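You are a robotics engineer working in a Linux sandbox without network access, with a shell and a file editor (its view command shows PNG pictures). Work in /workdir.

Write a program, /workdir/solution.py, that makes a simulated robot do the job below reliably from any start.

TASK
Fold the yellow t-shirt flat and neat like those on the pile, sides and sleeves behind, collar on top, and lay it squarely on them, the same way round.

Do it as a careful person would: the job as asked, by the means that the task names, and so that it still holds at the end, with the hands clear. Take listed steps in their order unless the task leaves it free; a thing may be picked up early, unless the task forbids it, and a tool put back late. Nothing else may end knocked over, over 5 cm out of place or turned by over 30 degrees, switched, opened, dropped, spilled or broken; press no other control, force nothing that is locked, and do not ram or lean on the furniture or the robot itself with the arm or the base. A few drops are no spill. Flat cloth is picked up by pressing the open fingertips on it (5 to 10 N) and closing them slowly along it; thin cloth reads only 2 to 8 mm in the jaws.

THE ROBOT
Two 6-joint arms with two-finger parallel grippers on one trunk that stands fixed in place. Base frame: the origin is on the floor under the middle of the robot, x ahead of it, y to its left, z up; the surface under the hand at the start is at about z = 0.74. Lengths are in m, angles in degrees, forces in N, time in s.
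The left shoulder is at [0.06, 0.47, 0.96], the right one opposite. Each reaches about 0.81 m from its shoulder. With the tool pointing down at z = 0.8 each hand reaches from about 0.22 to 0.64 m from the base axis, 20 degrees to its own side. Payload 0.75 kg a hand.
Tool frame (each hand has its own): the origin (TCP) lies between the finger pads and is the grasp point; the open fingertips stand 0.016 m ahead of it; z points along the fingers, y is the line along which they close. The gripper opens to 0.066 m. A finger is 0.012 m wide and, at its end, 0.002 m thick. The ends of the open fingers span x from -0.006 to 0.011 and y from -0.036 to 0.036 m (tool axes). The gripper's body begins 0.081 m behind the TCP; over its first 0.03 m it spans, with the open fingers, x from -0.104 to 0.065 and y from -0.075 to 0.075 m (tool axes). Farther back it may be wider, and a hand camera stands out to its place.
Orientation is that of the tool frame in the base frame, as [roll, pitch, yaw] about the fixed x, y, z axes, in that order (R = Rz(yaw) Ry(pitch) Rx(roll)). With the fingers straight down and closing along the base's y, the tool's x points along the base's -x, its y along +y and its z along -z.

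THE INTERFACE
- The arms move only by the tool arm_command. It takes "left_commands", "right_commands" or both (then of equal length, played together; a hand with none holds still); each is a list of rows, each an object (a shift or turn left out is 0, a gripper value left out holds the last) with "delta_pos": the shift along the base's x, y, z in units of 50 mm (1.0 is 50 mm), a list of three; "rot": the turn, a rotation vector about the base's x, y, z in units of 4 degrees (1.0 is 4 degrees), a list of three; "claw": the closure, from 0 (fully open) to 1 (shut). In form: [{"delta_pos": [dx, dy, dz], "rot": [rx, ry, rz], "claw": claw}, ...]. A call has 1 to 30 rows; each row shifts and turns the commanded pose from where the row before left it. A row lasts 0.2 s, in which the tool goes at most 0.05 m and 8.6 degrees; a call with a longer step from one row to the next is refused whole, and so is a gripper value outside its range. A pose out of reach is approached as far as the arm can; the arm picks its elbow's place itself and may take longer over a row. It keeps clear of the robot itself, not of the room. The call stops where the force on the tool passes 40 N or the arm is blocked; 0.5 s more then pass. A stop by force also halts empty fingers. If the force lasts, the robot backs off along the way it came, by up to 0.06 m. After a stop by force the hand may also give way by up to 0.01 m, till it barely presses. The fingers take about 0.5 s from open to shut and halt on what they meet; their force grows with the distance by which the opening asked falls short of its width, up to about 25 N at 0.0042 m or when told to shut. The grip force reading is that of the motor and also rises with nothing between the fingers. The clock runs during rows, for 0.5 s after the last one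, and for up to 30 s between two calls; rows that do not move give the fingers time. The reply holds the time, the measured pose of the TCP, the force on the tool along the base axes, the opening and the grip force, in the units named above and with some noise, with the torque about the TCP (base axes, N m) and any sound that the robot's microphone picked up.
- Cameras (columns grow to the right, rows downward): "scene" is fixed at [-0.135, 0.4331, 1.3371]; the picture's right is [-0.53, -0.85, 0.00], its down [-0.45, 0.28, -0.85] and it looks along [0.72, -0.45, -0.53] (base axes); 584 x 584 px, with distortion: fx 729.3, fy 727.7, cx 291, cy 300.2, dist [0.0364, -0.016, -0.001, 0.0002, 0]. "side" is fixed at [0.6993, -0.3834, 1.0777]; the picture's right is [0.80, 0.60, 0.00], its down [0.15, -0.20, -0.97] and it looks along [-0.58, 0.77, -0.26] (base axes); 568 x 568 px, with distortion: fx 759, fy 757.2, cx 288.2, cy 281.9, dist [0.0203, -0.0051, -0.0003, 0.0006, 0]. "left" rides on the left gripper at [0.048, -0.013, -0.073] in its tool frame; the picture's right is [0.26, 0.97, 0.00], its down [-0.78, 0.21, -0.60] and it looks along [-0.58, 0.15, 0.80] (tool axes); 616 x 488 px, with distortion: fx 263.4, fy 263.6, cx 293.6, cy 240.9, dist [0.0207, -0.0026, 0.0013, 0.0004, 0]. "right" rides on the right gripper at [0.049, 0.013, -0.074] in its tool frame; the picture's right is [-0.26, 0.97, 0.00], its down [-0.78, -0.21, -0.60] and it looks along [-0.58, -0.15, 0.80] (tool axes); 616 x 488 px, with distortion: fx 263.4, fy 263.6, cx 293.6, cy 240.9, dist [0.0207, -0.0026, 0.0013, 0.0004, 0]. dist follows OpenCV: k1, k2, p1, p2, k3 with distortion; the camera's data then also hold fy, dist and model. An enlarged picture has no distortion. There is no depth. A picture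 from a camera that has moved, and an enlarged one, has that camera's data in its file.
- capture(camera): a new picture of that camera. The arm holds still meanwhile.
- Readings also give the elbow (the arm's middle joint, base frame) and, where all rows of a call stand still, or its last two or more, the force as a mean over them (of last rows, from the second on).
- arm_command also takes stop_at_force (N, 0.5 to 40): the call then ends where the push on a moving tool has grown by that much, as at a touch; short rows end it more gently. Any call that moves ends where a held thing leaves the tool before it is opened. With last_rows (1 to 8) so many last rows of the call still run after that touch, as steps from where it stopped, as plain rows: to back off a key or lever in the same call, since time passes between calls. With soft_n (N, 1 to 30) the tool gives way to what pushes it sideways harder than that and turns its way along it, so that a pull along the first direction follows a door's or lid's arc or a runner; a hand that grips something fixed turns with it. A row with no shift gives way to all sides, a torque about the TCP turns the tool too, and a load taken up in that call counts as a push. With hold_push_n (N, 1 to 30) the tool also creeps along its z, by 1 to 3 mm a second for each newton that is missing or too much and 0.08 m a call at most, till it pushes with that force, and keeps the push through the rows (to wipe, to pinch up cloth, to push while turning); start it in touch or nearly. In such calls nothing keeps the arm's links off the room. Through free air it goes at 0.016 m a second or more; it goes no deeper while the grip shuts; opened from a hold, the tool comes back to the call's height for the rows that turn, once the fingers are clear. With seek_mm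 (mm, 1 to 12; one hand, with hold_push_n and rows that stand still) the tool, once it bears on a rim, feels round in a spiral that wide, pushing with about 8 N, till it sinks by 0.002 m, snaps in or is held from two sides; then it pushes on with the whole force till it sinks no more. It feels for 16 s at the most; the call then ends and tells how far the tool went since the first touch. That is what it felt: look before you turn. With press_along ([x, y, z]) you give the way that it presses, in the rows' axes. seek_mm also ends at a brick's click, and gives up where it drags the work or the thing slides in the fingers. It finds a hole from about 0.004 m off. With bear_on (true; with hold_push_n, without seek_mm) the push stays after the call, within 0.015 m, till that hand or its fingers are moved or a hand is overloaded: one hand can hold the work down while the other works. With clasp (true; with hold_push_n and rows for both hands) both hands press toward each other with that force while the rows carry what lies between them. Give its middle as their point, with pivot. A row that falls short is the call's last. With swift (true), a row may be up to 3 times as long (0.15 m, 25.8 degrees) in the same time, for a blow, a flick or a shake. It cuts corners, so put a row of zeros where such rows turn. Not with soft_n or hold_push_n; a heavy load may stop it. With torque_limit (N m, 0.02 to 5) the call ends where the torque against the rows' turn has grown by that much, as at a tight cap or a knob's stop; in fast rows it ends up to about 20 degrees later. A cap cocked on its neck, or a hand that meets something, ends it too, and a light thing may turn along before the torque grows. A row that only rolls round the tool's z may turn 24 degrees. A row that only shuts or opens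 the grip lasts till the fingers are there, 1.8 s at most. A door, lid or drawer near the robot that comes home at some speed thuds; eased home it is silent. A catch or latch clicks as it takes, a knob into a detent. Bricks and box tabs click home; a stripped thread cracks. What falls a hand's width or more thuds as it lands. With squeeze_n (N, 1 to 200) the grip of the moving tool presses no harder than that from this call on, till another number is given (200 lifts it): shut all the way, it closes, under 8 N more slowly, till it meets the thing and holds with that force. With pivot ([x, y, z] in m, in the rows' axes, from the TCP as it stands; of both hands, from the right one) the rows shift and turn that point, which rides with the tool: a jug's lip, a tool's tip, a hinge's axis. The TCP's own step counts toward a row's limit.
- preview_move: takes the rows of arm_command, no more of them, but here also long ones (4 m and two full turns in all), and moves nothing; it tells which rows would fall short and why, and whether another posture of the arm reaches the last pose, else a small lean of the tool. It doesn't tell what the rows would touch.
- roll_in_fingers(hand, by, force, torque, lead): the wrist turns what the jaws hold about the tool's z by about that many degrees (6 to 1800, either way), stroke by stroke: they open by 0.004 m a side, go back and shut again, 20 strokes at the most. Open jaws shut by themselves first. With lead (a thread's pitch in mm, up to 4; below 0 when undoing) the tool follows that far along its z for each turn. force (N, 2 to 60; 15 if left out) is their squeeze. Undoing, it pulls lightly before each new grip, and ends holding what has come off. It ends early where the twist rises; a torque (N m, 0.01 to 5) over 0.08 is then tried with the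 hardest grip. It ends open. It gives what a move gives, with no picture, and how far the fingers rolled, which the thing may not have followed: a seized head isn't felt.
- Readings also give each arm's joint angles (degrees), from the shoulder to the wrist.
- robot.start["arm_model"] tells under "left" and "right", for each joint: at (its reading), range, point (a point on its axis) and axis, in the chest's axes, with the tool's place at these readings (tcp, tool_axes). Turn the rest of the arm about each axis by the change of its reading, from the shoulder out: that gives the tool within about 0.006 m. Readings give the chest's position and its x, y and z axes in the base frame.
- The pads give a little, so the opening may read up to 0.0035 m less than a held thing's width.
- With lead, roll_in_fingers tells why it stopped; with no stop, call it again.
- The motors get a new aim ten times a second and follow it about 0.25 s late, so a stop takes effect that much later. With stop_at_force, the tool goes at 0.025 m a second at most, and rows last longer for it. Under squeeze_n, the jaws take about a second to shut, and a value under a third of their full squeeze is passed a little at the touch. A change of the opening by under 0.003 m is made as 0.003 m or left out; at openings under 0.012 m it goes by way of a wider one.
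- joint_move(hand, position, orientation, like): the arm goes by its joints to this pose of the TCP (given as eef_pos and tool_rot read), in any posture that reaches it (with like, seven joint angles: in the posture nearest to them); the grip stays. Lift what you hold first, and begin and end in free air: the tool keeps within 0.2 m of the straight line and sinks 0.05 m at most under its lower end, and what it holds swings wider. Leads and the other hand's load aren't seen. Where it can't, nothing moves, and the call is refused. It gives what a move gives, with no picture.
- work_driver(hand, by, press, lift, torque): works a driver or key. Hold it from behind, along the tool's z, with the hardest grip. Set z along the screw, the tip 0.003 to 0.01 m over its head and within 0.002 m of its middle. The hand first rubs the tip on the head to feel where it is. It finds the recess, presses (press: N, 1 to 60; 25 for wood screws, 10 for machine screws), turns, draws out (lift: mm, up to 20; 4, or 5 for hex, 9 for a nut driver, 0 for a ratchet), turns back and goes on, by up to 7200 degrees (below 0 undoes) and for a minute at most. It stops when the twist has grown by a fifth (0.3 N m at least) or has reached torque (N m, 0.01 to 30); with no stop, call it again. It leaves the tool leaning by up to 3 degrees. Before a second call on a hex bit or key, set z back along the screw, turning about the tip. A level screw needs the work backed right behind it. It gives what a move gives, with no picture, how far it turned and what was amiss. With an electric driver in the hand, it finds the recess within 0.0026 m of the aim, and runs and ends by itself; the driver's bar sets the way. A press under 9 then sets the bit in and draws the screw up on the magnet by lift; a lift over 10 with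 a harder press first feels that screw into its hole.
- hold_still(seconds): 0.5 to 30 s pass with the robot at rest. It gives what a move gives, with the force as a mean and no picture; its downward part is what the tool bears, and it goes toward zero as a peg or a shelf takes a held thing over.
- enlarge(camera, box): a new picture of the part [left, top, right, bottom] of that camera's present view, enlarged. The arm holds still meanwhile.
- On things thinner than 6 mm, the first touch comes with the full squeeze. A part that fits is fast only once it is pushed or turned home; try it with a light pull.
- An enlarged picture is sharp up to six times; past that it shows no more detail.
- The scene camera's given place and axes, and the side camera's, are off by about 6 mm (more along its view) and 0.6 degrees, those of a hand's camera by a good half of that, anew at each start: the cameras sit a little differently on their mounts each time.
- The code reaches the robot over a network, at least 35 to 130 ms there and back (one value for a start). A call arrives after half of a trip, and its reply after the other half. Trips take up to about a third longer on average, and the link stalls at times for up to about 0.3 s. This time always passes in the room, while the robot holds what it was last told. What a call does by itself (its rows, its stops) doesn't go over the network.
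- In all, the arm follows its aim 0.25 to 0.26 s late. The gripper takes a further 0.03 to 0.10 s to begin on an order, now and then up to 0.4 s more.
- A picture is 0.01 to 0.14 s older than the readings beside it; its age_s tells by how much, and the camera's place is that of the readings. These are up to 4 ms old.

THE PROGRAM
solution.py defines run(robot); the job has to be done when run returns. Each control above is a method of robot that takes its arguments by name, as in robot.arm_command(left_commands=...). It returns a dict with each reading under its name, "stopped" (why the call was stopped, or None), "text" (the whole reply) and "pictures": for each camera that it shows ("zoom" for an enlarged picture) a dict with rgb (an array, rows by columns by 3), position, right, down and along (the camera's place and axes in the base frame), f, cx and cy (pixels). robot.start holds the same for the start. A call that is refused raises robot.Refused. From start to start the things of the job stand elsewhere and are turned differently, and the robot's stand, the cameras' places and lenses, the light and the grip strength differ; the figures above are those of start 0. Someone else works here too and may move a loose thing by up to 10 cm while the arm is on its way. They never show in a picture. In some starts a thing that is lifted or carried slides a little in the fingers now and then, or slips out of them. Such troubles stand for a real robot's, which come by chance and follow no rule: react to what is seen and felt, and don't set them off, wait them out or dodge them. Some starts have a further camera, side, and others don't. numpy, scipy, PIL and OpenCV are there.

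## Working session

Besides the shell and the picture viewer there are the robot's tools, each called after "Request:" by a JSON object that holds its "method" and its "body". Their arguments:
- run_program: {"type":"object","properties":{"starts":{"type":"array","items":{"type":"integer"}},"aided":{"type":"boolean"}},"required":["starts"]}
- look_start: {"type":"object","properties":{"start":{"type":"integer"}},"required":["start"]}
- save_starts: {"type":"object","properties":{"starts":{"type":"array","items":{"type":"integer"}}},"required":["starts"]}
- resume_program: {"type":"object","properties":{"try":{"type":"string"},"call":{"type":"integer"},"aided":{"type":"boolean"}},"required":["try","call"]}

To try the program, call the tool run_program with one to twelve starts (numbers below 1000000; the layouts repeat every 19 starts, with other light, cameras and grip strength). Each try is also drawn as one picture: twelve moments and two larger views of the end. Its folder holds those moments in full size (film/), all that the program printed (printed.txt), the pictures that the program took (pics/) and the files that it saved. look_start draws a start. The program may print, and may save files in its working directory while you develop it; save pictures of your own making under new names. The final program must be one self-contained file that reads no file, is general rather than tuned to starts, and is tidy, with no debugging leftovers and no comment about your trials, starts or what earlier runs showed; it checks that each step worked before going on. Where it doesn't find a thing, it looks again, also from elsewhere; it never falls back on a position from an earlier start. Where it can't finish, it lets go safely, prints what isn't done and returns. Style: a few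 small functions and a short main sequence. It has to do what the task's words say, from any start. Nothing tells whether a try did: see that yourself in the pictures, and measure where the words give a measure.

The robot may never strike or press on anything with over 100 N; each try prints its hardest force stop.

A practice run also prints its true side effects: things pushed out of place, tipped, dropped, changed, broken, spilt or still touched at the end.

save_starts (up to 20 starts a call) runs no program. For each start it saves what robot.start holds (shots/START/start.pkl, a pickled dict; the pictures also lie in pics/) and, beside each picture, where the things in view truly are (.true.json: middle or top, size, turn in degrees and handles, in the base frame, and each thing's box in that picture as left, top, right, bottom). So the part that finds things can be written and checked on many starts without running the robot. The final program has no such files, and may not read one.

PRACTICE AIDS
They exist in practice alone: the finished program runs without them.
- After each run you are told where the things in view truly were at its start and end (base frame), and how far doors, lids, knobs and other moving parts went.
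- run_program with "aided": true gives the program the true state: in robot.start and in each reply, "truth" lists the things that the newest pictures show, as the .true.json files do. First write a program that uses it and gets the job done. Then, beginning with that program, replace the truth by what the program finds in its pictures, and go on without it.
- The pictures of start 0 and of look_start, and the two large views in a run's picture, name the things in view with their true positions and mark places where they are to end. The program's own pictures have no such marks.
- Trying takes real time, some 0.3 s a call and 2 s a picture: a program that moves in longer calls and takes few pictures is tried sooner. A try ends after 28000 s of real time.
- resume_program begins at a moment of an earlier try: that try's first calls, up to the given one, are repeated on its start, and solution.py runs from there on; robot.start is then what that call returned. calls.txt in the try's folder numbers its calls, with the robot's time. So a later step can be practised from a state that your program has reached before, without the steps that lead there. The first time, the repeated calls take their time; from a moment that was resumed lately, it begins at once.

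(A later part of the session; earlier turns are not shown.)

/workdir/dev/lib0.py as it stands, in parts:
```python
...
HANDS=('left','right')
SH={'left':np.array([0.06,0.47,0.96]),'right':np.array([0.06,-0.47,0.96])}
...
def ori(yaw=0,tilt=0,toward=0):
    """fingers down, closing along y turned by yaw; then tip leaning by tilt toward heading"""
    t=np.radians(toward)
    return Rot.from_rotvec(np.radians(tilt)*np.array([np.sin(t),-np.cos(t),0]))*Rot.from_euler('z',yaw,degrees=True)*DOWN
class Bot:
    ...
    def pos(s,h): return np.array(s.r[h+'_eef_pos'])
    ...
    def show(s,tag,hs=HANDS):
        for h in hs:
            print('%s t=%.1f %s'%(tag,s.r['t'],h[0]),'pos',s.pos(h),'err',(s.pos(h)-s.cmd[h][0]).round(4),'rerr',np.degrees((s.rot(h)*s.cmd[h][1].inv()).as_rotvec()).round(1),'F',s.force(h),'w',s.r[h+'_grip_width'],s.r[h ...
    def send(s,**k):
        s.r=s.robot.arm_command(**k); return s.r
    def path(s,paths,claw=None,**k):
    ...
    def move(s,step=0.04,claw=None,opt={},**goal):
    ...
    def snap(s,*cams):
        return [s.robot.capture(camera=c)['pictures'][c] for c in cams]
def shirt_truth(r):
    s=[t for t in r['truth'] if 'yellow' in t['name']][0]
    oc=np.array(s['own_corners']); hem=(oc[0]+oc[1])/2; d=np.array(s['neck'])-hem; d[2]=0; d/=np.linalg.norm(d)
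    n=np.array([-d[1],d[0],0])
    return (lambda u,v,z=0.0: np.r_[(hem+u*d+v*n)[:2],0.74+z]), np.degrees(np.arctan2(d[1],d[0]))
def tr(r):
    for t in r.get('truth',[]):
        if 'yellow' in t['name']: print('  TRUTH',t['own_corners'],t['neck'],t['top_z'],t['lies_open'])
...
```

View /workdir/pics/m.png

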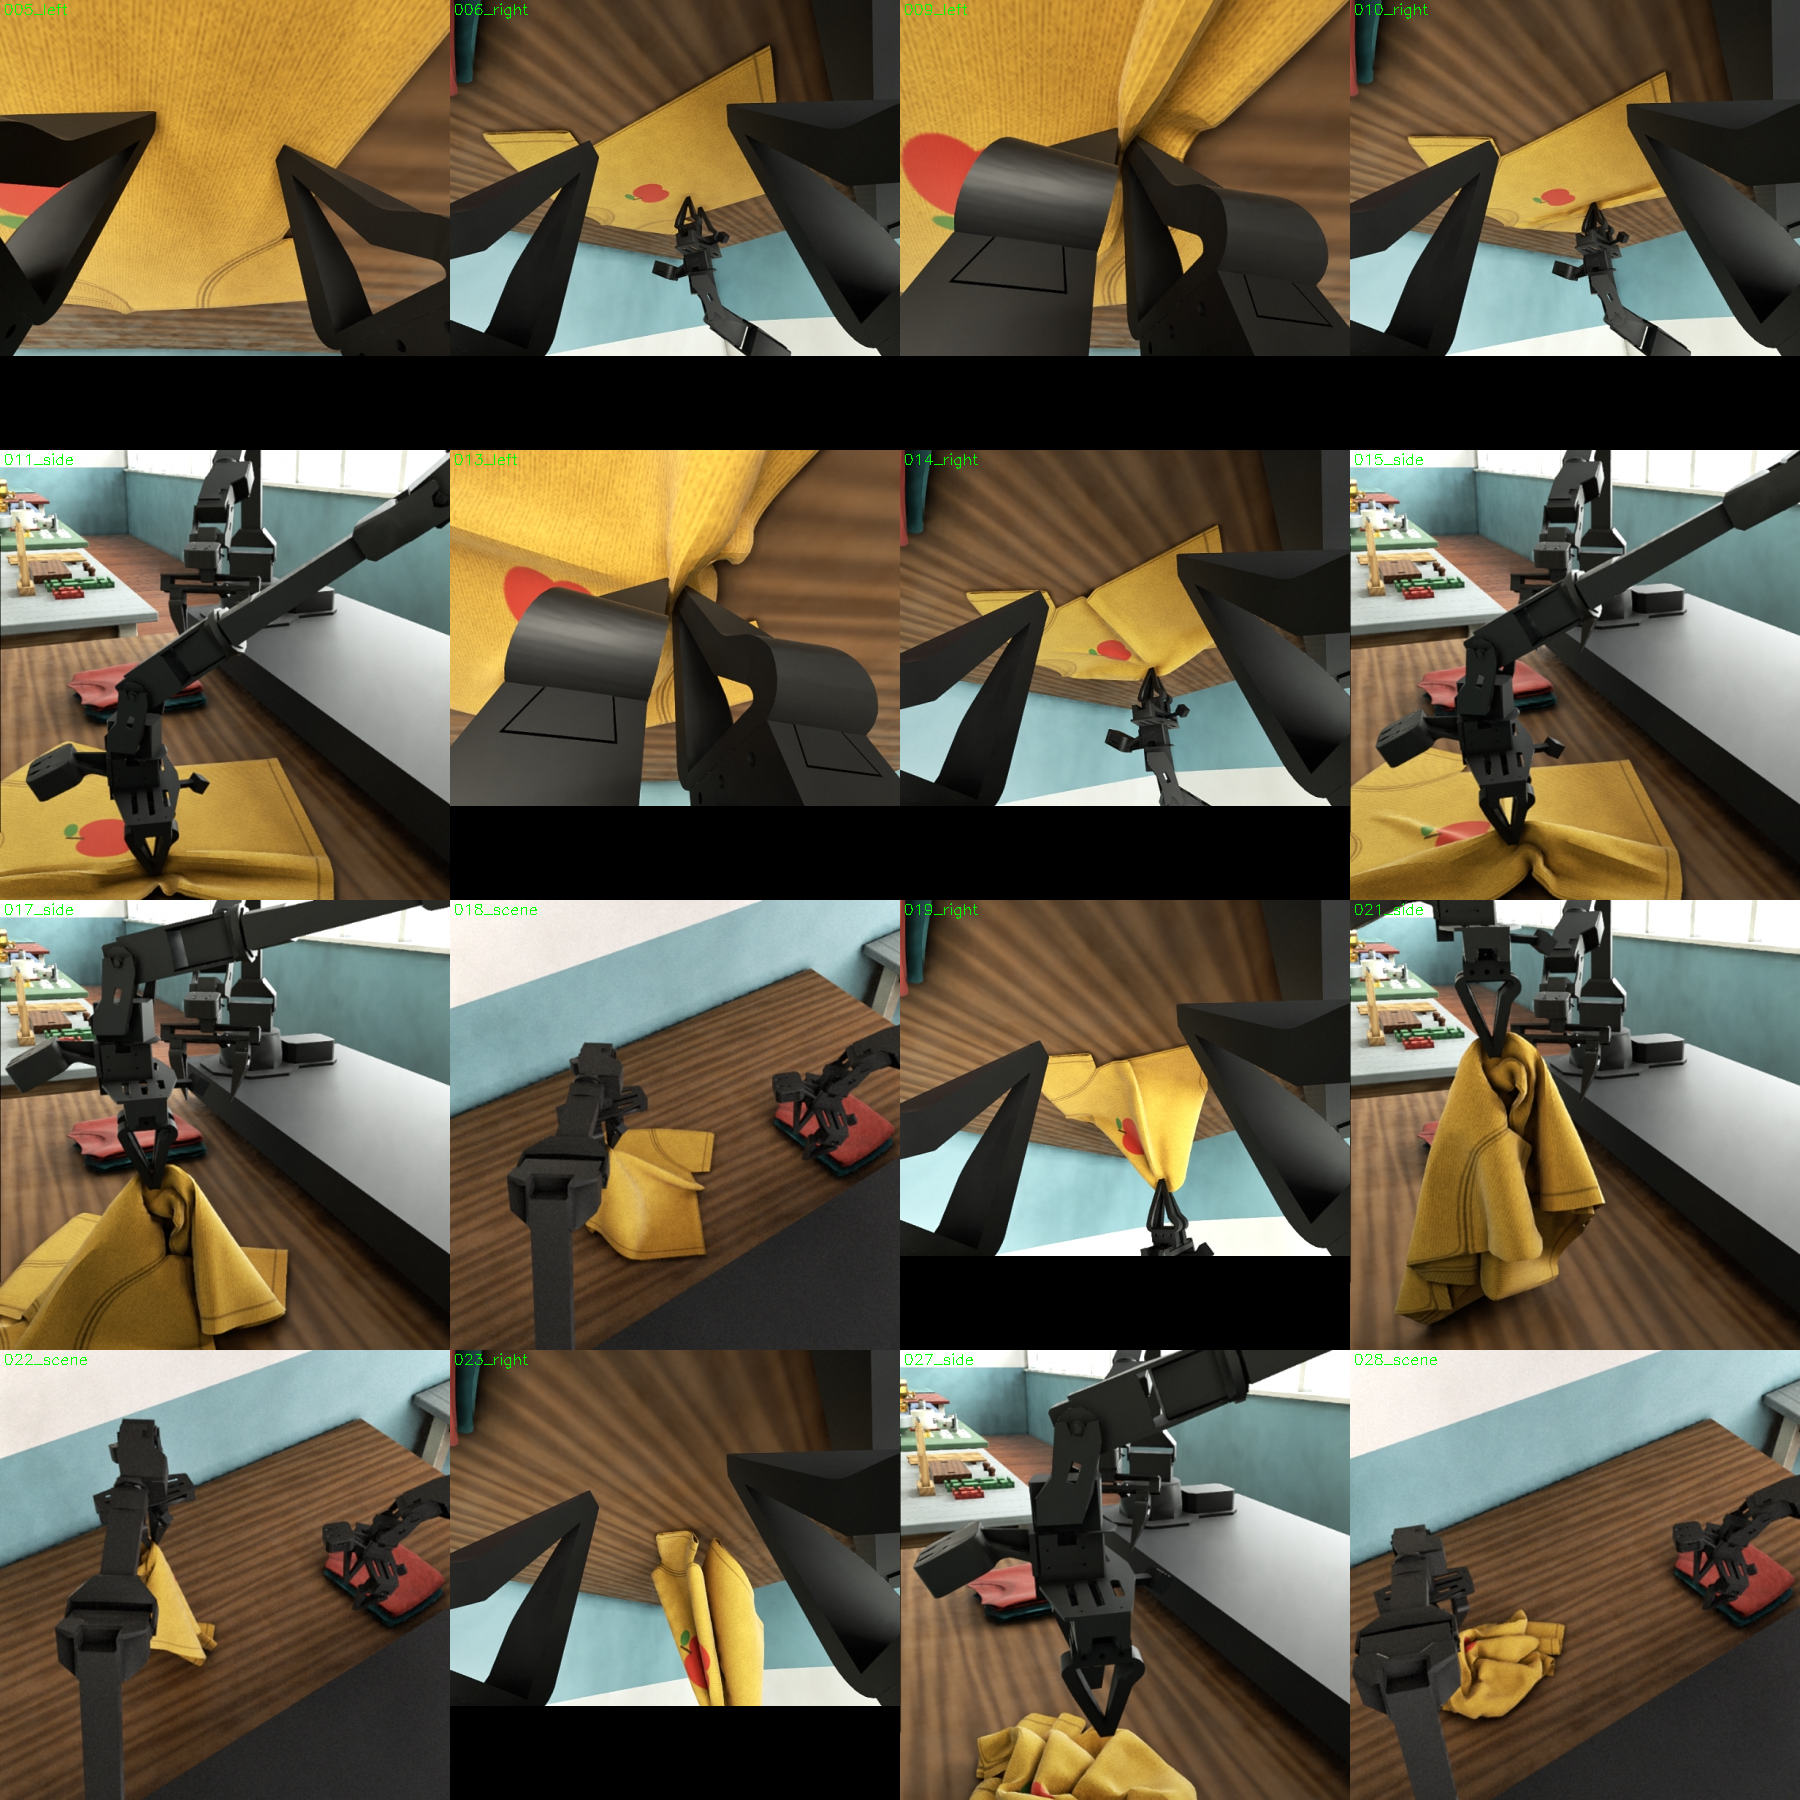

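```bash
which gcc g++ cc clang tcc rustc go; python3 -c "import numba" ; python3 -c "import matplotlib"; python3 --version; cd /workdir/dev && cat >> lib0.py <<'E'
def frame(o,yaw):
    c,s=np.cos(np.radians(yaw)),np.sin(np.radians(yaw))
    return lambda u,v,z=0.0: np.array([o[0]+u*c-v*s,o[1]+u*s+v*c,0.74+z])
def rows(n,**k): return [dict(k) for _ in range(n)]
def both(r): return dict(left_commands=r,right_commands=r)
def resync(b):
    for h in HANDS: b.cmd[h]=(np.r_[b.cmd[h][0][:2],b.pos(h)[2]],b.cmd[h][1])
E
cat > e2.py <<'E'
def run(robot):
    t0=time.time()
    b=Bot(robot); P,yaw=shirt_truth(robot.start)
    V={-13:1,-4:2,-1:3,0:3}.get(round(yaw),3)
    hl,hr,goal,pinch={1:((0.31,0.17),(0.05,-0.05),35,0),2:((0.34,0.22),(0.04,-0.13),35,1),3:((0.33,0.21),(0.06,-0.12),90,0)}[V]
    print('variant',V)
    c0=P(0.22,0)[:2]; c1=np.array([0.47,0.07])
    def F(s):
        y=yaw+(goal-yaw)*s; c=c0+(c1-c0)*s
        return frame(c-0.22*np.array([np.cos(np.radians(y)),np.sin(np.radians(y))]),y),y
    def O(h,p,y):
        d=p[:2]-SH[h][:2]
        return ori(y+(-30 if h=='left' else 0))
    H={'left':hl,'right':hr}
    b.move(**{h:(P(*H[h],0.08),O(h,P(*H[h]),yaw)) for h in HANDS}); b.show('above')
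    b.move(**{h:P(*H[h],0.025) for h in HANDS})
    b.send(**both(rows(7)),hold_push_n=6 if pinch else 3); b.show('push'); resync(b)
    z=0.018; opt=dict(hold_push_n=3)
    if pinch:
        b.send(**both([{'claw':c} for c in np.linspace(0.2,1,5)]),hold_push_n=6); b.show('pinch'); resync(b); z=0.035; opt={}
    n=int(abs(goal-yaw)/4)+1
    z0={h:b.cmd[h][0][2]-0.74 for h in HANDS}
    b.path({h:[(F(s)[0](*H[h],z if pinch else z0[h]),O(h,F(s)[0](*H[h]),F(s)[1])) for s in np.linspace(0,1,n+1)[1:]] for h in HANDS},**opt); b.show('dragged')
    b.snap('scene'); tr(b.r)
    print('want',[F(1)[0](*q).round(3).tolist() for q in [(0,0.166),(0,-0.166),(0.346,-0.252),(0.346,0.252),(0.435,0)]])
    if pinch: b.send(**both(rows(2,claw=0.3)))
    resync(b)
    b.move(claw=0,**{h:b.cmd[h][0]+[0,0,0.05] for h in HANDS})
    b.move(left=([0.42,0.22,1.15],ori(-20,10,-40)),right=([0.42,-0.12,1.15],ori(20,10,40))); b.show('look')
    b.snap('scene','left','right'); tr(b.r)
    print('wall',time.time()-t0)
E
cat lib0.py e2.py > ../solution.py
```

```text
Python 3.13.15
which: no gcc in (/usr/local/sbin:/usr/local/bin:/usr/sbin:/usr/bin:/sbin:/bin)
which: no g++ in (/usr/local/sbin:/usr/local/bin:/usr/sbin:/usr/bin:/sbin:/bin)
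which: no cc in (/usr/local/sbin:/usr/local/bin:/usr/sbin:/usr/bin:/sbin:/bin)
which: no clang in (/usr/local/sbin:/usr/local/bin:/usr/sbin:/usr/bin:/sbin:/bin)
which: no tcc in (/usr/local/sbin:/usr/local/bin:/usr/sbin:/usr/bin:/sbin:/bin)
which: no rustc in (/usr/local/sbin:/usr/local/bin:/usr/sbin:/usr/bin:/sbin:/bin)
which: no go in (/usr/local/sbin:/usr/local/bin:/usr/sbin:/usr/bin:/sbin:/bin)
Traceback (most recent call last):
  File "<string>", line 1, in <module>
    import numba
ModuleNotFoundError: No module named 'numba'
Traceback (most recent call last):
  File "<string>", line 1, in <module>
    import matplotlib
ModuleNotFoundError: No module named 'matplotlib'
```

Request:
{"method": "run_program", "body": {"starts": [7,14,9], "aided": true}}

```text
start 7: the program ran to its end; ended at 12 s after 10 calls; force stops 0; side effects: none; picture: runs/005_start7/film.png
truly, at the start (base frame, m): yellow t-shirt middle [0.467, 0.076, 0.742], its own corners (two of the hem, then the upper outer ends) [[0.277, 0.289, 0.742], [0.205, -0.036, 0.742], [0.524, -0.196, 0.743], [0.634, 0.297, 0.743]], the middle of its top edge [0.665, 0.031, 0.742], 100% lying open; folded red t-shirt middle [0.358, -0.32, 0.771], turned -85.0 degrees; folded teal t-shirt middle [0.358, -0.315, 0.75], turned -88.0 degrees
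truly, at the end (base frame, m): yellow t-shirt middle [0.473, 0.077, 0.742], its own corners (two of the hem, then the upper outer ends) [[0.191, 0.09, 0.742], [0.373, -0.187, 0.742], [0.699, -0.077, 0.742], [0.433, 0.35, 0.742]], the middle of its top edge [0.643, 0.185, 0.742], 100% lying open; folded red t-shirt middle [0.358, -0.32, 0.771], turned -85.0 degrees; folded teal t-shirt middle [0.358, -0.315, 0.75], turned -88.0 degrees
variant 1
above t=2.2 l pos [0.5743 0.2268 0.8174] err [-0.0065  0.0026 -0.0026] rerr [-0.3  0.6  0.3] F [-8.4  3.9  1.3] w 0.0659 0.1 
above t=2.2 r pos [0.2776 0.0594 0.8185] err [-0.0012 -0.0073 -0.0015] rerr [-0.8 -0.1  0.2] F [-3.6 -8.7  0.8] w 0.0659 0.1 
push t=5.2 l pos [0.5777 0.2257 0.7582] err [-0.0031  0.0015 -0.0068] rerr [-0.5  0.2 -0.2] F [-4.1  2.7  7.9] w 0.0659 0.0 
push t=5.2 r pos [0.2799 0.0651 0.759 ] err [ 0.0011 -0.0016 -0.006 ] rerr [ 0.4 -0.7  0.1] F [0.8 0.  8.1] w 0.0658 0.0 
dragged t=8.3 l pos [0.4486 0.2637 0.758 ] err [ 0.0024  0.0028 -0.0002] rerr [-0.5 -0.8 -0.2] F [ 6.4 -2.   6.6] w 0.0659 0.1 
dragged t=8.3 r pos [ 0.3508 -0.0609  0.759 ] err [-0.0086  0.0076  0.    ] rerr [1.1 0.4 0.4] F [1.5 5.9 6. ] w 0.0659 0.0 
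  TRUTH [[0.194, 0.1, 0.742], [0.369, -0.181, 0.742], [0.696, -0.081, 0.742], [0.44, 0.354, 0.743]] [0.645, 0.181, 0.742] 0.747 1.0
want [[0.195, 0.08, 0.74], [0.385, -0.192, 0.74], [0.718, -0.064, 0.74], [0.429, 0.349, 0.74], [0.646, 0.193, 0.74]]
look t=11.9 l pos [0.4182 0.2207 1.1454] err [-0.0018  0.0007 -0.0046] rerr [-0.1  0.4  0.2] F [-4.8  3.9 -4.9] w 0.0659 0.0 
look t=11.9 r pos [ 0.4191 -0.1188  1.1453] err [-0.0009  0.0012 -0.0047] rerr [0.6 0.5 0.5] F [-5.2 -4.1 -2.5] w 0.0659 0.0 
  TRUTH [[0.191, 0.09, 0.742], [0.373, -0.187, 0.742], [0.699, -0.077, 0.742], [0.433, 0.35, 0.742]] [0.643, 0.185, 0.742] 0.747 1.0
wall 82.68156337738037

start 14: the program ran to its end; ended at 21 s after 12 calls; force stops 0; side effects: none; picture: runs/005_start14/film.png
truly, at the start (base frame, m): yellow t-shirt middle [0.443, 0.045, 0.742], its own corners (two of the hem, then the upper outer ends) [[0.223, 0.226, 0.742], [0.202, -0.106, 0.742], [0.542, -0.214, 0.743], [0.574, 0.29, 0.743]], the middle of its top edge [0.646, 0.033, 0.742], 100% lying open; folded red t-shirt middle [0.423, -0.443, 0.771], turned -114.0 degrees; folded teal t-shirt middle [0.421, -0.434, 0.75], turned -117.0 degrees
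truly, at the end (base frame, m): yellow t-shirt middle [0.467, 0.084, 0.743], its own corners (two of the hem, then the upper outer ends) [[0.205, 0.072, 0.753], [0.373, -0.168, 0.742], [0.683, -0.061, 0.741], [0.419, 0.333, 0.741]], the middle of its top edge [0.629, 0.198, 0.742], 95% lying open
variant 2
above t=2.4 l pos [0.5617 0.2614 0.8173] err [-0.0038  0.003  -0.0027] rerr [-0.4  1.   0.4] F [-7.6  3.1  1. ] w 0.0659 0.2 
above t=2.4 r pos [ 0.2439 -0.0729  0.8271] err [-0.0004 -0.0007  0.0071] rerr [ 0.5 -0.6 -0. ] F [0.5 0.2 1.3] w 0.0659 0.1 
push t=5.3 l pos [0.5652 0.2597 0.7566] err [-0.0003  0.0013 -0.0084] rerr [-0.8  0.3  0.9] F [-4.5  2.2 13.2] w 0.0659 0.0 
push t=5.3 r pos [ 0.2438 -0.0731  0.7587] err [-0.0005 -0.0009 -0.0063] rerr [ 0.5 -0.8 -0.1] F [-2.  -3.4 15.2] w 0.0659 0.1 
pinch t=13.1 l pos [0.562  0.2503 0.7575] err [-0.0035 -0.0081  0.0009] rerr [-1.3  0.4 -0.5] F [-6.   0.2  7. ] w 0.0042 5.6 
pinch t=13.1 r pos [ 0.2448 -0.0727  0.7583] err [ 0.0005 -0.0005 -0.0004] rerr [ 0.6 -0.7 -0. ] F [-0.6 -2.5  8.4] w 0.0047 3.5 
dragged t=15.6 l pos [0.4377 0.3175 0.7636] err [-0.0044 -0.0015 -0.0114] rerr [-0.1  0.9 -0.1] F [ 5.8 -2.7 -3.4] w 0.0036 4.8 
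dragged t=15.6 r pos [ 0.3916 -0.1415  0.7708] err [-0.0055 -0.0018 -0.0042] rerr [ 0.7  0.2 -0.1] F [-2.6 -3.3  1. ] w 0.003 32.9 
  TRUTH [[0.207, 0.081, 0.753], [0.374, -0.165, 0.75], [0.683, -0.061, 0.742], [0.429, 0.319, 0.75]] [0.628, 0.199, 0.742] 0.774 0.95
want [[0.195, 0.08, 0.74], [0.385, -0.192, 0.74], [0.718, -0.064, 0.74], [0.429, 0.349, 0.74], [0.646, 0.193, 0.74]]
look t=21.0 l pos [0.4206 0.2205 1.154 ] err [0.0006 0.0005 0.004 ] rerr [-0.4  0.5  0.1] F [-5.3  3.6 -4.3] w 0.0655 0.1 
look t=21.0 r pos [ 0.4197 -0.1189  1.1463] err [-0.0003  0.0011 -0.0037] rerr [0.7 0.3 0.5] F [-4.8 -4.9 -3.1] w 0.0657 0.1 
  TRUTH [[0.205, 0.072, 0.753], [0.373, -0.168, 0.742], [0.683, -0.061, 0.741], [0.419, 0.333, 0.741]] [0.629, 0.198, 0.742] 0.762 0.95
wall 152.82694602012634

start 9: the program ran to its end; ended at 13 s after 10 calls; force stops 1, the hardest at 40 N; side effects: none; picture: runs/005_start9/film.png
truly, at the start (base frame, m): yellow t-shirt middle [0.438, -0.007, 0.742], its own corners (two of the hem, then the upper outer ends) [[0.207, 0.16, 0.742], [0.206, -0.173, 0.742], [0.552, -0.26, 0.743], [0.553, 0.245, 0.743]], the middle of its top edge [0.641, -0.008, 0.742], 100% lying open; folded red t-shirt middle [0.435, -0.484, 0.771], turned -84.0 degrees; folded teal t-shirt middle [0.436, -0.477, 0.75], turned -86.0 degrees
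truly, at the end (base frame, m): yellow t-shirt middle [0.409, 0.041, 0.742], its own corners (two of the hem, then the upper outer ends) [[0.134, 0.061, 0.742], [0.309, -0.222, 0.742], [0.649, -0.098, 0.742], [0.349, 0.298, 0.741]], the middle of its top edge [0.568, 0.156, 0.742], 100% lying open
variant 3
above t=2.6 l pos [0.5312 0.207  0.8183] err [-0.006   0.0046 -0.0017] rerr [-0.3  1.   0.4] F [-5.9  3.5  1.9] w 0.0659 0.0 
above t=2.6 r pos [ 0.267  -0.1277  0.8261] err [ 0.0009 -0.001   0.0061] rerr [ 0.3 -0.5  0.1] F [-0.5  0.   1.8] w 0.0659 0.0 
push t=5.6 l pos [0.5346 0.2057 0.758 ] err [-0.0026  0.0033 -0.007 ] rerr [-0.8  0.1  0.4] F [-0.7  0.1  7.4] w 0.0659 0.0 
push t=5.6 r pos [ 0.2661 -0.1272  0.7626] err [ 0.     -0.0005 -0.0024] rerr [ 0.5 -0.4 -0. ] F [-0.1 -0.9  1.8] w 0.0659 0.1 
STOP stopped in row 15 (right hand): the force on the tool passed its limit at 40 N (the readings are from after the stop); the commanded pose is now the measured one
dragged t=9.0 l pos [0.3657 0.2587 0.7593] err [0.1057 0.0787 0.0013] rerr [ -0.4  -1.1 -40.8] F [-2.1  2.9  1.7] w 0.0659 0.1 stopped in row 15 (right hand): the force on the tool passed its limit at 40 N (the readings are from after the stop); the commanded pose is now the measured one
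dragged t=9.0 r pos [ 0.4205 -0.1636  0.7574] err [-0.1695 -0.0736 -0.0052] rerr [ -1.4   2.1 -44.6] F [2.7 2.1 2.3] w 0.0659 0.0 stopped in row 15 (right hand): the force on the tool passed its limit at 40 N (the readings are from after the stop); the commanded pose is now the measured one
  TRUTH [[0.134, 0.061, 0.742], [0.309, -0.222, 0.742], [0.649, -0.098, 0.742], [0.35, 0.297, 0.741]] [0.567, 0.156, 0.742] 0.758 1.0
want [[0.304, -0.15, 0.74], [0.636, -0.15, 0.74], [0.722, 0.196, 0.74], [0.218, 0.196, 0.74], [0.47, 0.285, 0.74]]
look t=12.9 l pos [0.5298 0.2966 1.1427] err [ 0.1098  0.0766 -0.0073] rerr [  4.1  -3.7 -39.4] F [-4.2  1.6 -1.8] w 0.0659 0.0 
look t=12.9 r pos [ 0.2529 -0.1892  1.1463] err [-0.1671 -0.0692 -0.0037] rerr [  5.7   6.6 -44.3] F [ 0.7  0.8 -2.4] w 0.0659 0.1 
  TRUTH [[0.134, 0.061, 0.742], [0.309, -0.222, 0.742], [0.649, -0.098, 0.742], [0.349, 0.298, 0.741]] [0.568, 0.156, 0.742] 0.757 1.0
wall 102.36836004257202
```

```bash
cd /workdir; ls runs
```

```text
002_start1
003_start9
004_start7
005_start14
005_start7
005_start9
```

```bash
cd /workdir; python3 - <<'E'
import cv2,glob,numpy as np
rows=[]
for s in (7,14,9):
    fs=sorted(glob.glob(f'runs/005_start{s}/pics/*.png'))[4:]
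    ims=[cv2.imread(f) for f in fs]
    rows.append(np.hstack([cv2.resize(i,(int(i.shape[1]*360/i.shape[0]),360),interpolation=cv2.INTER_AREA) for i in ims]))
cv2.imwrite('pics/m.png',np.vstack(rows))
E
```

```text
(no output)
```

View /workdir/pics/m.png

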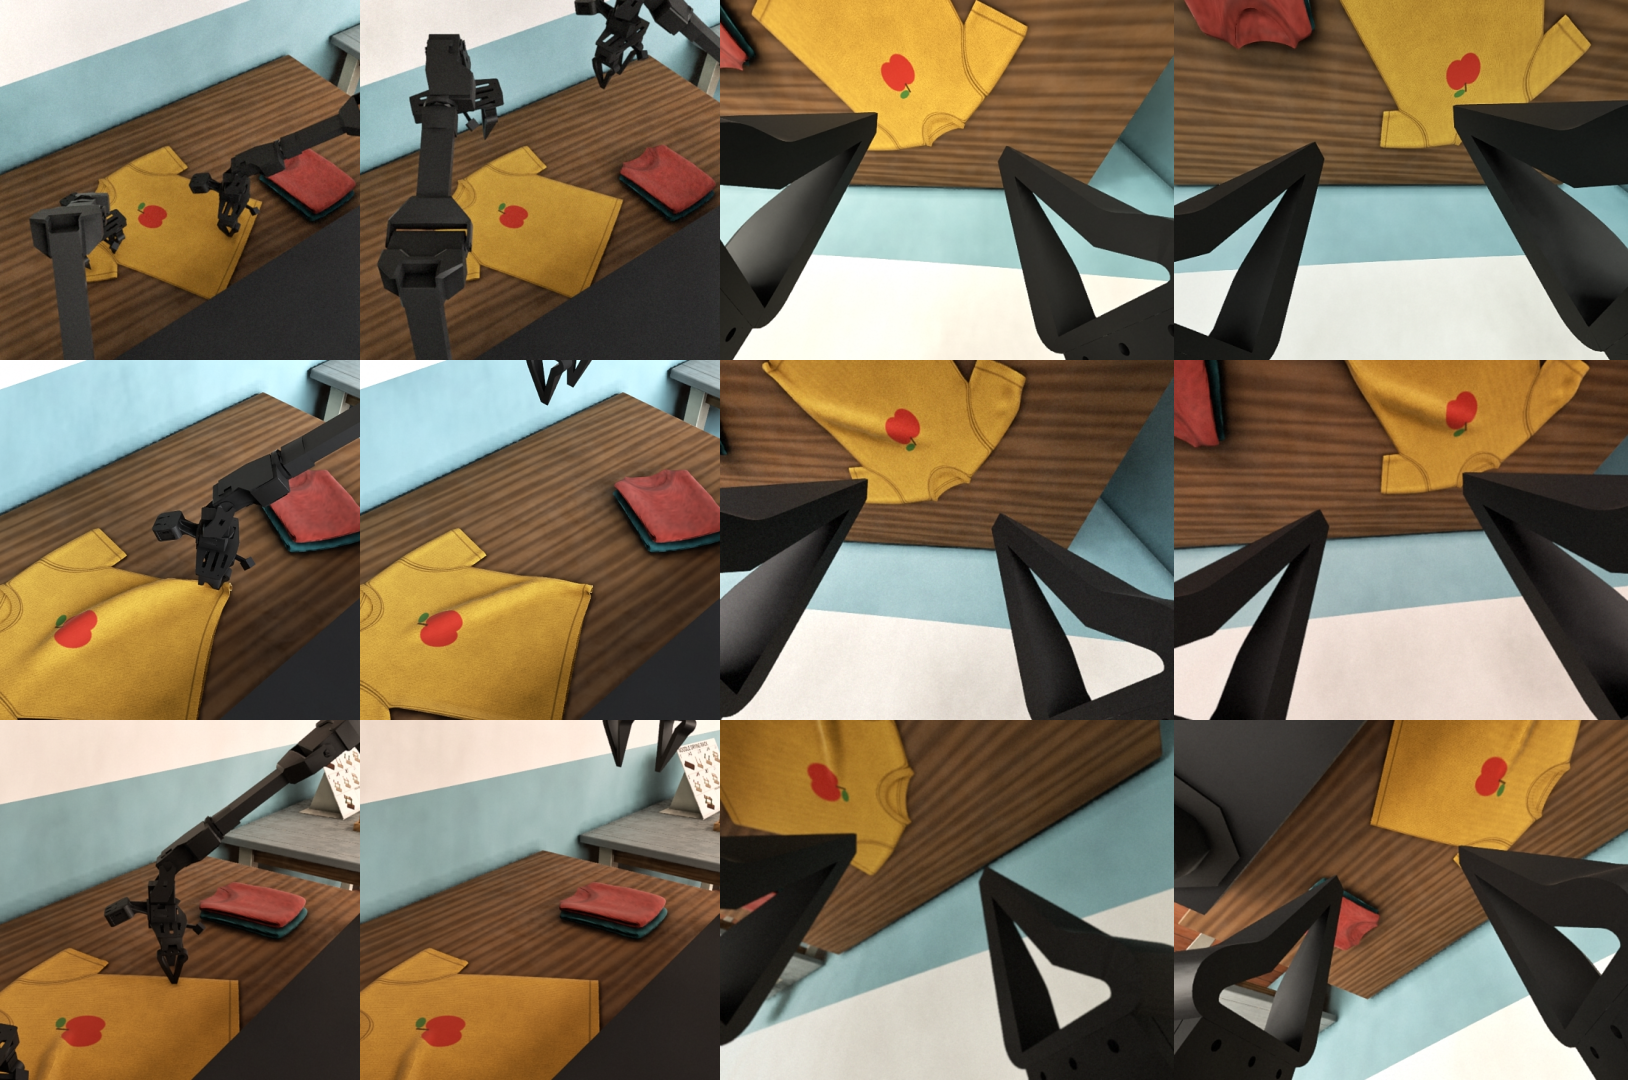

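```bash
cd /workdir/dev && cat > vis.py <<'E'
import numpy as np, cv2, json, pickle
def load(png):
    p={k:(np.array(v) if isinstance(v,list) else v) for k,v in json.load(open(png[:-4]+'.json')).items()}
    p['rgb']=cv2.imread(png)[:,:,::-1].copy(); return p
def project(p,X):
    d=np.asarray(X,float)-p['position']
    z=d@p['along']; z=np.where(z>1e-3,z,np.nan); x=d@p['right']/z; y=d@p['down']/z
    k1,k2,p1,p2,k3=p.get('dist',np.zeros(5)); r=np.minimum(x*x+y*y,4)
    g=1+k1*r+k2*r*r+k3*r**3
    return np.stack([p['f']*(x*g+2*p1*x*y+p2*(r+2*x*x))+p['cx'],p.get('fy',p['f'])*(y*g+p1*(r+2*y*y)+2*p2*x*y)+p['cy']],-1)
def ortho(p,o,yaw,ur,vr,res=0.001,z=0.742):
    u=np.arange(ur[1],ur[0],-res); v=np.arange(vr[1],vr[0],-res)
    U,V=np.meshgrid(u,v,indexing='ij'); c,s=np.cos(np.radians(yaw)),np.sin(np.radians(yaw))
    X=np.stack([o[0]+U*c-V*s,o[1]+U*s+V*c,U*0+z],-1)
    m=np.nan_to_num(project(p,X),nan=-9).astype(np.float32)
    return cv2.remap(p['rgb'],m[...,0],m[...,1],cv2.INTER_LINEAR)
def grid(im,ur,vr,res=0.001,step=0.05):
    im=im.copy()
    for u in np.arange(np.ceil(ur[0]/step)*step,ur[1],step):
        r=int(round((ur[1]-u)/res)); cv2.putText(im,'%.2f'%u,(0,r),0,0.35,(255,255,255),1)
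        for v in np.arange(np.ceil(vr[0]/step)*step,vr[1],step):
            c=int(round((vr[1]-v)/res)); cv2.drawMarker(im,(c,r),(0,255,255),0,5,1)
    for v in np.arange(np.ceil(vr[0]/step)*step,vr[1],step):
        cv2.putText(im,'%.2f'%v,(int(round((vr[1]-v)/res))-12,10),0,0.35,(255,255,255),1)
    return im
E
python3 - <<'E'
from vis import *
import glob
out=[]
for f,oc,neck in [('/workdir/shots/0/pics/000_scene.png',[[0.229,0.302],[0.207,-0.03]],[0.652,0.107])]+[(g,[[0.191,0.09],[0.373,-0.187]],[0.643,0.185]) for g in sorted(glob.glob('/workdir/runs/005_start7/pics/*.png'))[-2:]]:
    p=load(f); hem=np.mean(oc,0); d=np.array(neck)-hem; yaw=np.degrees(np.arctan2(d[1],d[0]))
    ur,vr=(-0.05,0.5),(-0.33,0.33)
    out.append(grid(ortho(p,hem,yaw,ur,vr),ur,vr))
cv2.imwrite('/workdir/pics/m.png',np.hstack(out)[:,:,::-1])
for i in range(19):
    s=pickle.load(open(f'/workdir/shots/{i}/start.pkl','rb'))
    print(i,[(round(s['pictures'][c]['f']),s['pictures'][c]['rgb'].shape[:2]) for c in ('left','right')],s['left_eef_pos'],s['right_eef_pos'])
E
```

```text
0 [(263, (488, 616)), (263, (488, 616))] [0.4126, 0.3277, 0.9909] [0.2833, -0.0539, 1.0455]
1 [(263, (488, 616)), (263, (488, 616))] [0.3273, 0.1338, 1.0567] [0.3944, -0.1331, 0.9695]
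2 [(263, (488, 616)), (263, (488, 616))] [0.2844, 0.0473, 1.0457] [0.3906, -0.3421, 1.0178]
3 [(263, (488, 616)), (263, (488, 616))] [0.4069, 0.2232, 0.9671] [0.374, -0.1832, 0.9809]
4 [(263, (488, 616)), (263, (488, 616))] [0.3433, 0.2381, 1.0567] [0.2813, -0.063, 1.0517]
5 [(263, (488, 616)), (263, (488, 616))] [0.3299, 0.1256, 1.0006] [0.3197, -0.1489, 1.0467]
6 [(263, (488, 616)), (263, (488, 616))] [0.3364, 0.1057, 1.0477] [0.3201, -0.1491, 1.0325]
7 [(263, (488, 616)), (263, (488, 616))] [0.4023, 0.2839, 1.0521] [0.2779, -0.0762, 1.0668]
8 [(263, (488, 616)), (263, (488, 616))] [0.3601, 0.2118, 1.0469] [0.3293, -0.1263, 1.007]
9 [(263, (488, 616)), (263, (488, 616))] [0.2628, 0.1214, 1.0726] [0.3285, -0.129, 1.0051]
10 [(263, (488, 616)), (263, (488, 616))] [0.3187, 0.1526, 1.0675] [0.2815, -0.0633, 1.0462]
11 [(263, (488, 616)), (263, (488, 616))] [0.3691, 0.2718, 1.0322] [0.349, -0.0484, 1.0214]
12 [(263, (488, 616)), (263, (488, 616))] [0.42, 0.223, 0.9866] [0.33, -0.1239, 1.0137]
13 [(263, (488, 616)), (263, (488, 616))] [0.2806, 0.0677, 1.0664] [0.4174, -0.287, 0.9921]
14 [(263, (488, 616)), (263, (488, 616))] [0.3226, 0.1431, 1.0109] [0.3191, -0.1505, 1.0092]
15 [(263, (488, 616)), (263, (488, 616))] [0.3419, 0.0839, 1.0059] [0.3404, -0.2419, 1.0425]
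16 [(263, (488, 616)), (263, (488, 616))] [0.3463, 0.0615, 0.9862] [0.3502, -0.2823, 0.9883]
17 [(263, (488, 616)), (263, (488, 616))] [0.2676, 0.11, 1.0687] [0.3208, -0.1475, 1.0284]
18 [(263, (488, 616)), (263, (488, 616))] [0.3617, 0.2078, 1.0267] [0.2754, -0.0855, 1.0535]
```

View /workdir/pics/m.png

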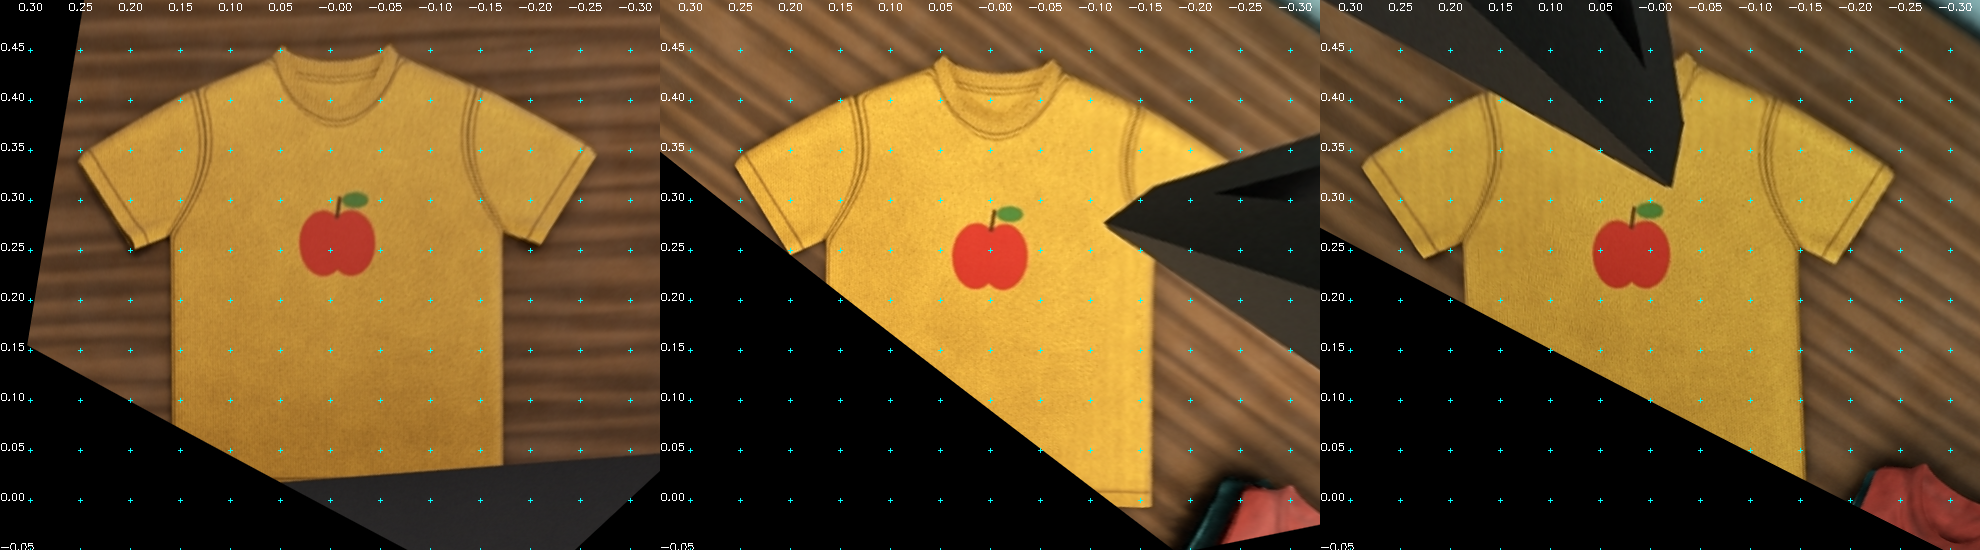

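```bash
cd /workdir/dev && cat /workdir/runs/005_start7/calls.txt | tail -3; cat >> lib0.py <<'E'
def claw(w): return float(np.clip(1-w/0.066,0,1))
def reach(b,goal,tol=0.003,n=2,**k):
    b.move(**goal,**k)
    for _ in range(n):
        e={h:(goal[h][0] if isinstance(goal[h],tuple) else goal[h])-b.pos(h) for h in goal}
        if max(np.linalg.norm(v[:2]) for v in e.values())<tol: break
        b.send(**{h+'_commands':[{'delta_pos':(np.r_[e[h][:2],0]/0.05).tolist()}] for h in goal})
def pinch(b,goal,w=0.045,push=6):
    b.move(claw=claw(w),**{h:(p+[0,0,0.06],R) for h,(p,R) in goal.items()})
    reach(b,{h:(p+[0,0,0.022],R) for h,(p,R) in goal.items()}); b.show('over',goal)
    b.send(**{h+'_commands':rows(7) for h in goal},hold_push_n=push); b.show('push',goal)
    b.send(**{h+'_commands':[{'claw':c} for c in np.linspace(claw(w),1,5)[1:]] for h in goal},hold_push_n=push); b.show('pinch',goal)
    for h in goal: b.cmd[h]=(np.r_[b.cmd[h][0][:2],b.pos(h)[2]],b.cmd[h][1])
def via(b,f,keys,step=0.03,**k):
    """f(*params)->{hand:(p,R)}; keys: list of param tuples, first is the present one"""
    P={}
    for k0,k1 in zip(keys,keys[1:]):
        k0,k1=np.array(k0,float),np.array(k1,float); A,B=f(*k0),f(*k1)
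        n=max(1,*[int(np.ceil(max(np.linalg.norm(A[h][0]-B[h][0])/step,np.degrees((A[h][1]*B[h][1].inv()).magnitude())/7))) for h in A])
        for i in range(1,n+1):
            for h,g in f(*(k0+(k1-k0)*i/n)).items(): P.setdefault(h,[]).append(g)
    b.path(P,**k)
def look(b,*cams):
    b.move(claw=0,left=([0.36,0.16,1.12],ori(-10,-15,-20)),right=([0.36,-0.08,1.12],ori(10,-15,20)))
    b.snap(*cams); tr(b.r)
E
cat > e3.py <<'E'
def run(robot):
    t0=time.time()
    b=Bot(robot); P,yaw=shirt_truth(robot.start); tr(robot.start)
    U={'left':0.405,'right':0.025}
    pinch(b,{h:(P(U[h],0.095),ori(yaw)) for h in HANDS})
    b.snap('left','right')
    c=P(0.215,0.095)
    def f(x,y,h,psi,tilt,span=0.38):
        F=frame((x,y),psi)
        return {k:(F(s*span/2,0,h),ori(psi,tilt,psi-90)) for k,s in (('left',1),('right',-1))}
    via(b,f,[(c[0],c[1],0.02,yaw,0),(c[0]+0.05,c[1]-0.06,0.16,yaw+10,0),(0.37,0.05,0.32,70,0),(0.30,0.05,0.37,90,0)],step=0.04); b.show('hang')
    b.snap('scene','side'); tr(b.r)
    via(b,f,[(0.30,0.05,0.37,90,0),(0.50,0.05,0.20,90,0)]); b.show('stroke1')
    b.snap('scene','side'); tr(b.r)
    via(b,f,[(0.50,0.05,0.20,90,0),(0.49,0.05,0.165,90,0),(0.40,0.05,0.085,90,15)]); b.show('stroke2a')
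    b.snap('scene','side'); tr(b.r)
    via(b,f,[(0.40,0.05,0.085,90,15),(0.315,0.05,0.025,90,35)],step=0.02); b.show('stroke2')
    b.snap('scene','side'); tr(b.r)
    b.send(**both(rows(2,claw=claw(0.022))))
    via(b,f,[(0.315,0.05,0.025,90,35),(0.285,0.05,0.06,90,30),(0.29,0.05,0.14,90,10)]); b.show('free')
    look(b,'scene','side','left','right')
    print('wall',time.time()-t0)
E
cat lib0.py e3.py > ../solution.py
```

```text
8 12.0 s capture
9 12.1 s capture
10 12.2 s capture
```

Request:
{"method": "resume_program", "body": {"try": "005_start7", "call": 10, "aided": true}}

```text
start 7: the program ran to its end; ended at 39 s after 26 calls; force stops 0; side effects: none; picture: runs/006_start7/film.png
truly, at the start (base frame, m): yellow t-shirt middle [0.467, 0.076, 0.742], its own corners (two of the hem, then the upper outer ends) [[0.277, 0.289, 0.742], [0.205, -0.036, 0.742], [0.524, -0.196, 0.743], [0.634, 0.297, 0.743]], the middle of its top edge [0.665, 0.031, 0.742], 100% lying open; folded red t-shirt middle [0.358, -0.32, 0.771], turned -85.0 degrees; folded teal t-shirt middle [0.358, -0.315, 0.75], turned -88.0 degrees
truly, at the end (base frame, m): yellow t-shirt middle [0.453, 0.057, 0.747], its own corners (two of the hem, then the upper outer ends) [[0.268, -0.051, 0.746], [0.344, -0.17, 0.742], [0.682, -0.031, 0.742], [0.469, 0.208, 0.741]], the middle of its top edge [0.573, 0.212, 0.742], 68% lying open; folded red t-shirt middle [0.358, -0.32, 0.771], turned -85.0 degrees; folded teal t-shirt middle [0.358, -0.315, 0.75], turned -88.0 degrees
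rr [-0.0002  0.0005 -0.0039] rerr [ 0.6 -0.7 -0.4] F [-7.5  2.5  9.3] w 0.0448 0.0 
push t=18.7 r pos [0.2532 0.0458 0.7588] err [ 0.0018  0.001  -0.0032] rerr [ 0.2 -0.5 -0.4] F [-2.1 -8.5  8.7] w 0.0448 0.0 
pinch t=25.9 l pos [0.5718 0.2492 0.7581] err [ 0.0013 -0.002  -0.0039] rerr [ 0.4 -1.  -0.2] F [-1.6  0.5  8.5] w 0.0034 33.4 
pinch t=25.9 r pos [0.2517 0.0496 0.7585] err [ 0.0003  0.0048 -0.0035] rerr [ 0.6 -0.4 -0.1] F [-0.4  1.5  9.1] w 0.0035 14.1 
hang t=28.0 l pos [0.5969 0.2196 0.8825] err [ 0.2969 -0.0204 -0.2275] rerr [  0.9   0.3 -48.7] F [-2.8  2.   0.2] w 0.0034 33.3 
hang t=28.0 r pos [ 0.3211 -0.0403  0.879 ] err [ 0.0211  0.0997 -0.231 ] rerr [ -1.6   0.4 -47.9] F [ 3.4  4.7 -2.5] w 0.0034 13.6 
  TRUTH [[0.294, -0.045, 0.81], [0.362, -0.155, 0.742], [0.699, -0.036, 0.742], [0.527, 0.224, 0.743]] [0.641, 0.205, 0.798] 0.883 0.57
stroke1 t=29.1 l pos [0.5977 0.2192 0.8827] err [ 0.0977 -0.0208 -0.0573] rerr [  0.9  -0.1 -48.7] F [-0.2  0.5  0.3] w 0.0034 33.1 
stroke1 t=29.1 r pos [ 0.3432 -0.0416  0.8734] err [-0.1568  0.0984 -0.0666] rerr [ -0.6   0.3 -47.8] F [-3.2 -5.7  0.3] w 0.0034 14.2 
  TRUTH [[0.312, -0.05, 0.806], [0.365, -0.149, 0.742], [0.699, -0.035, 0.742], [0.532, 0.229, 0.742]] [0.644, 0.205, 0.799] 0.884 0.55
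stroke2a t=31.3 l pos [0.5002 0.2241 0.7627] err [ 0.1002 -0.0159 -0.0623] rerr [ 13.8   0.3 -45.8] F [ 6.  -2.6  1.9] w 0.0032 32.6 
stroke2a t=31.3 r pos [ 0.2545 -0.0394  0.7668] err [-0.1455  0.1006 -0.0582] rerr [ 11.1   1.7 -45.9] F [ 2.1  4.1 -0.7] w 0.0034 13.7 
  TRUTH [[0.267, -0.05, 0.743], [0.344, -0.169, 0.742], [0.682, -0.035, 0.743], [0.485, 0.205, 0.741]] [0.583, 0.211, 0.745] 0.776 0.67
stroke2 t=32.4 l pos [0.4914 0.2236 0.762 ] err [ 0.1764 -0.0164 -0.003 ] rerr [ 22.4  14.8 -41.9] F [ 6.  -2.5  7.1] w 0.0032 32.6 
stroke2 t=32.4 r pos [ 0.2545 -0.0397  0.7666] err [-0.0605  0.1003  0.0016] rerr [ 19.   20.4 -43.5] F [ 1.   4.7 -0.2] w 0.0034 13.8 
  TRUTH [[0.267, -0.05, 0.743], [0.343, -0.17, 0.742], [0.682, -0.034, 0.742], [0.479, 0.205, 0.741]] [0.577, 0.21, 0.744] 0.776 0.66
free t=36.3 l pos [0.4577 0.2227 0.874 ] err [ 0.1677 -0.0173 -0.006 ] rerr [  2.8  15.3 -48.1] F [-4.6  3.   0.3] w 0.0222 0.1 
free t=36.3 r pos [ 0.2284 -0.0403  0.8712] err [-0.0616  0.0997 -0.0088] rerr [ -2.2  20.  -48.2] F [ 1.1  0.4 -2. ] w 0.0224 0.0 
  TRUTH [[0.268, -0.051, 0.746], [0.344, -0.17, 0.742], [0.682, -0.031, 0.742], [0.469, 0.208, 0.741]] [0.573, 0.212, 0.742] 0.774 0.68
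wall 208.9557511806488
```

```bash
cd /workdir; python3 dev/mont.py last 5 380
```

```text
/workdir/runs/006_start7 15 (1140, 1900, 3)
```

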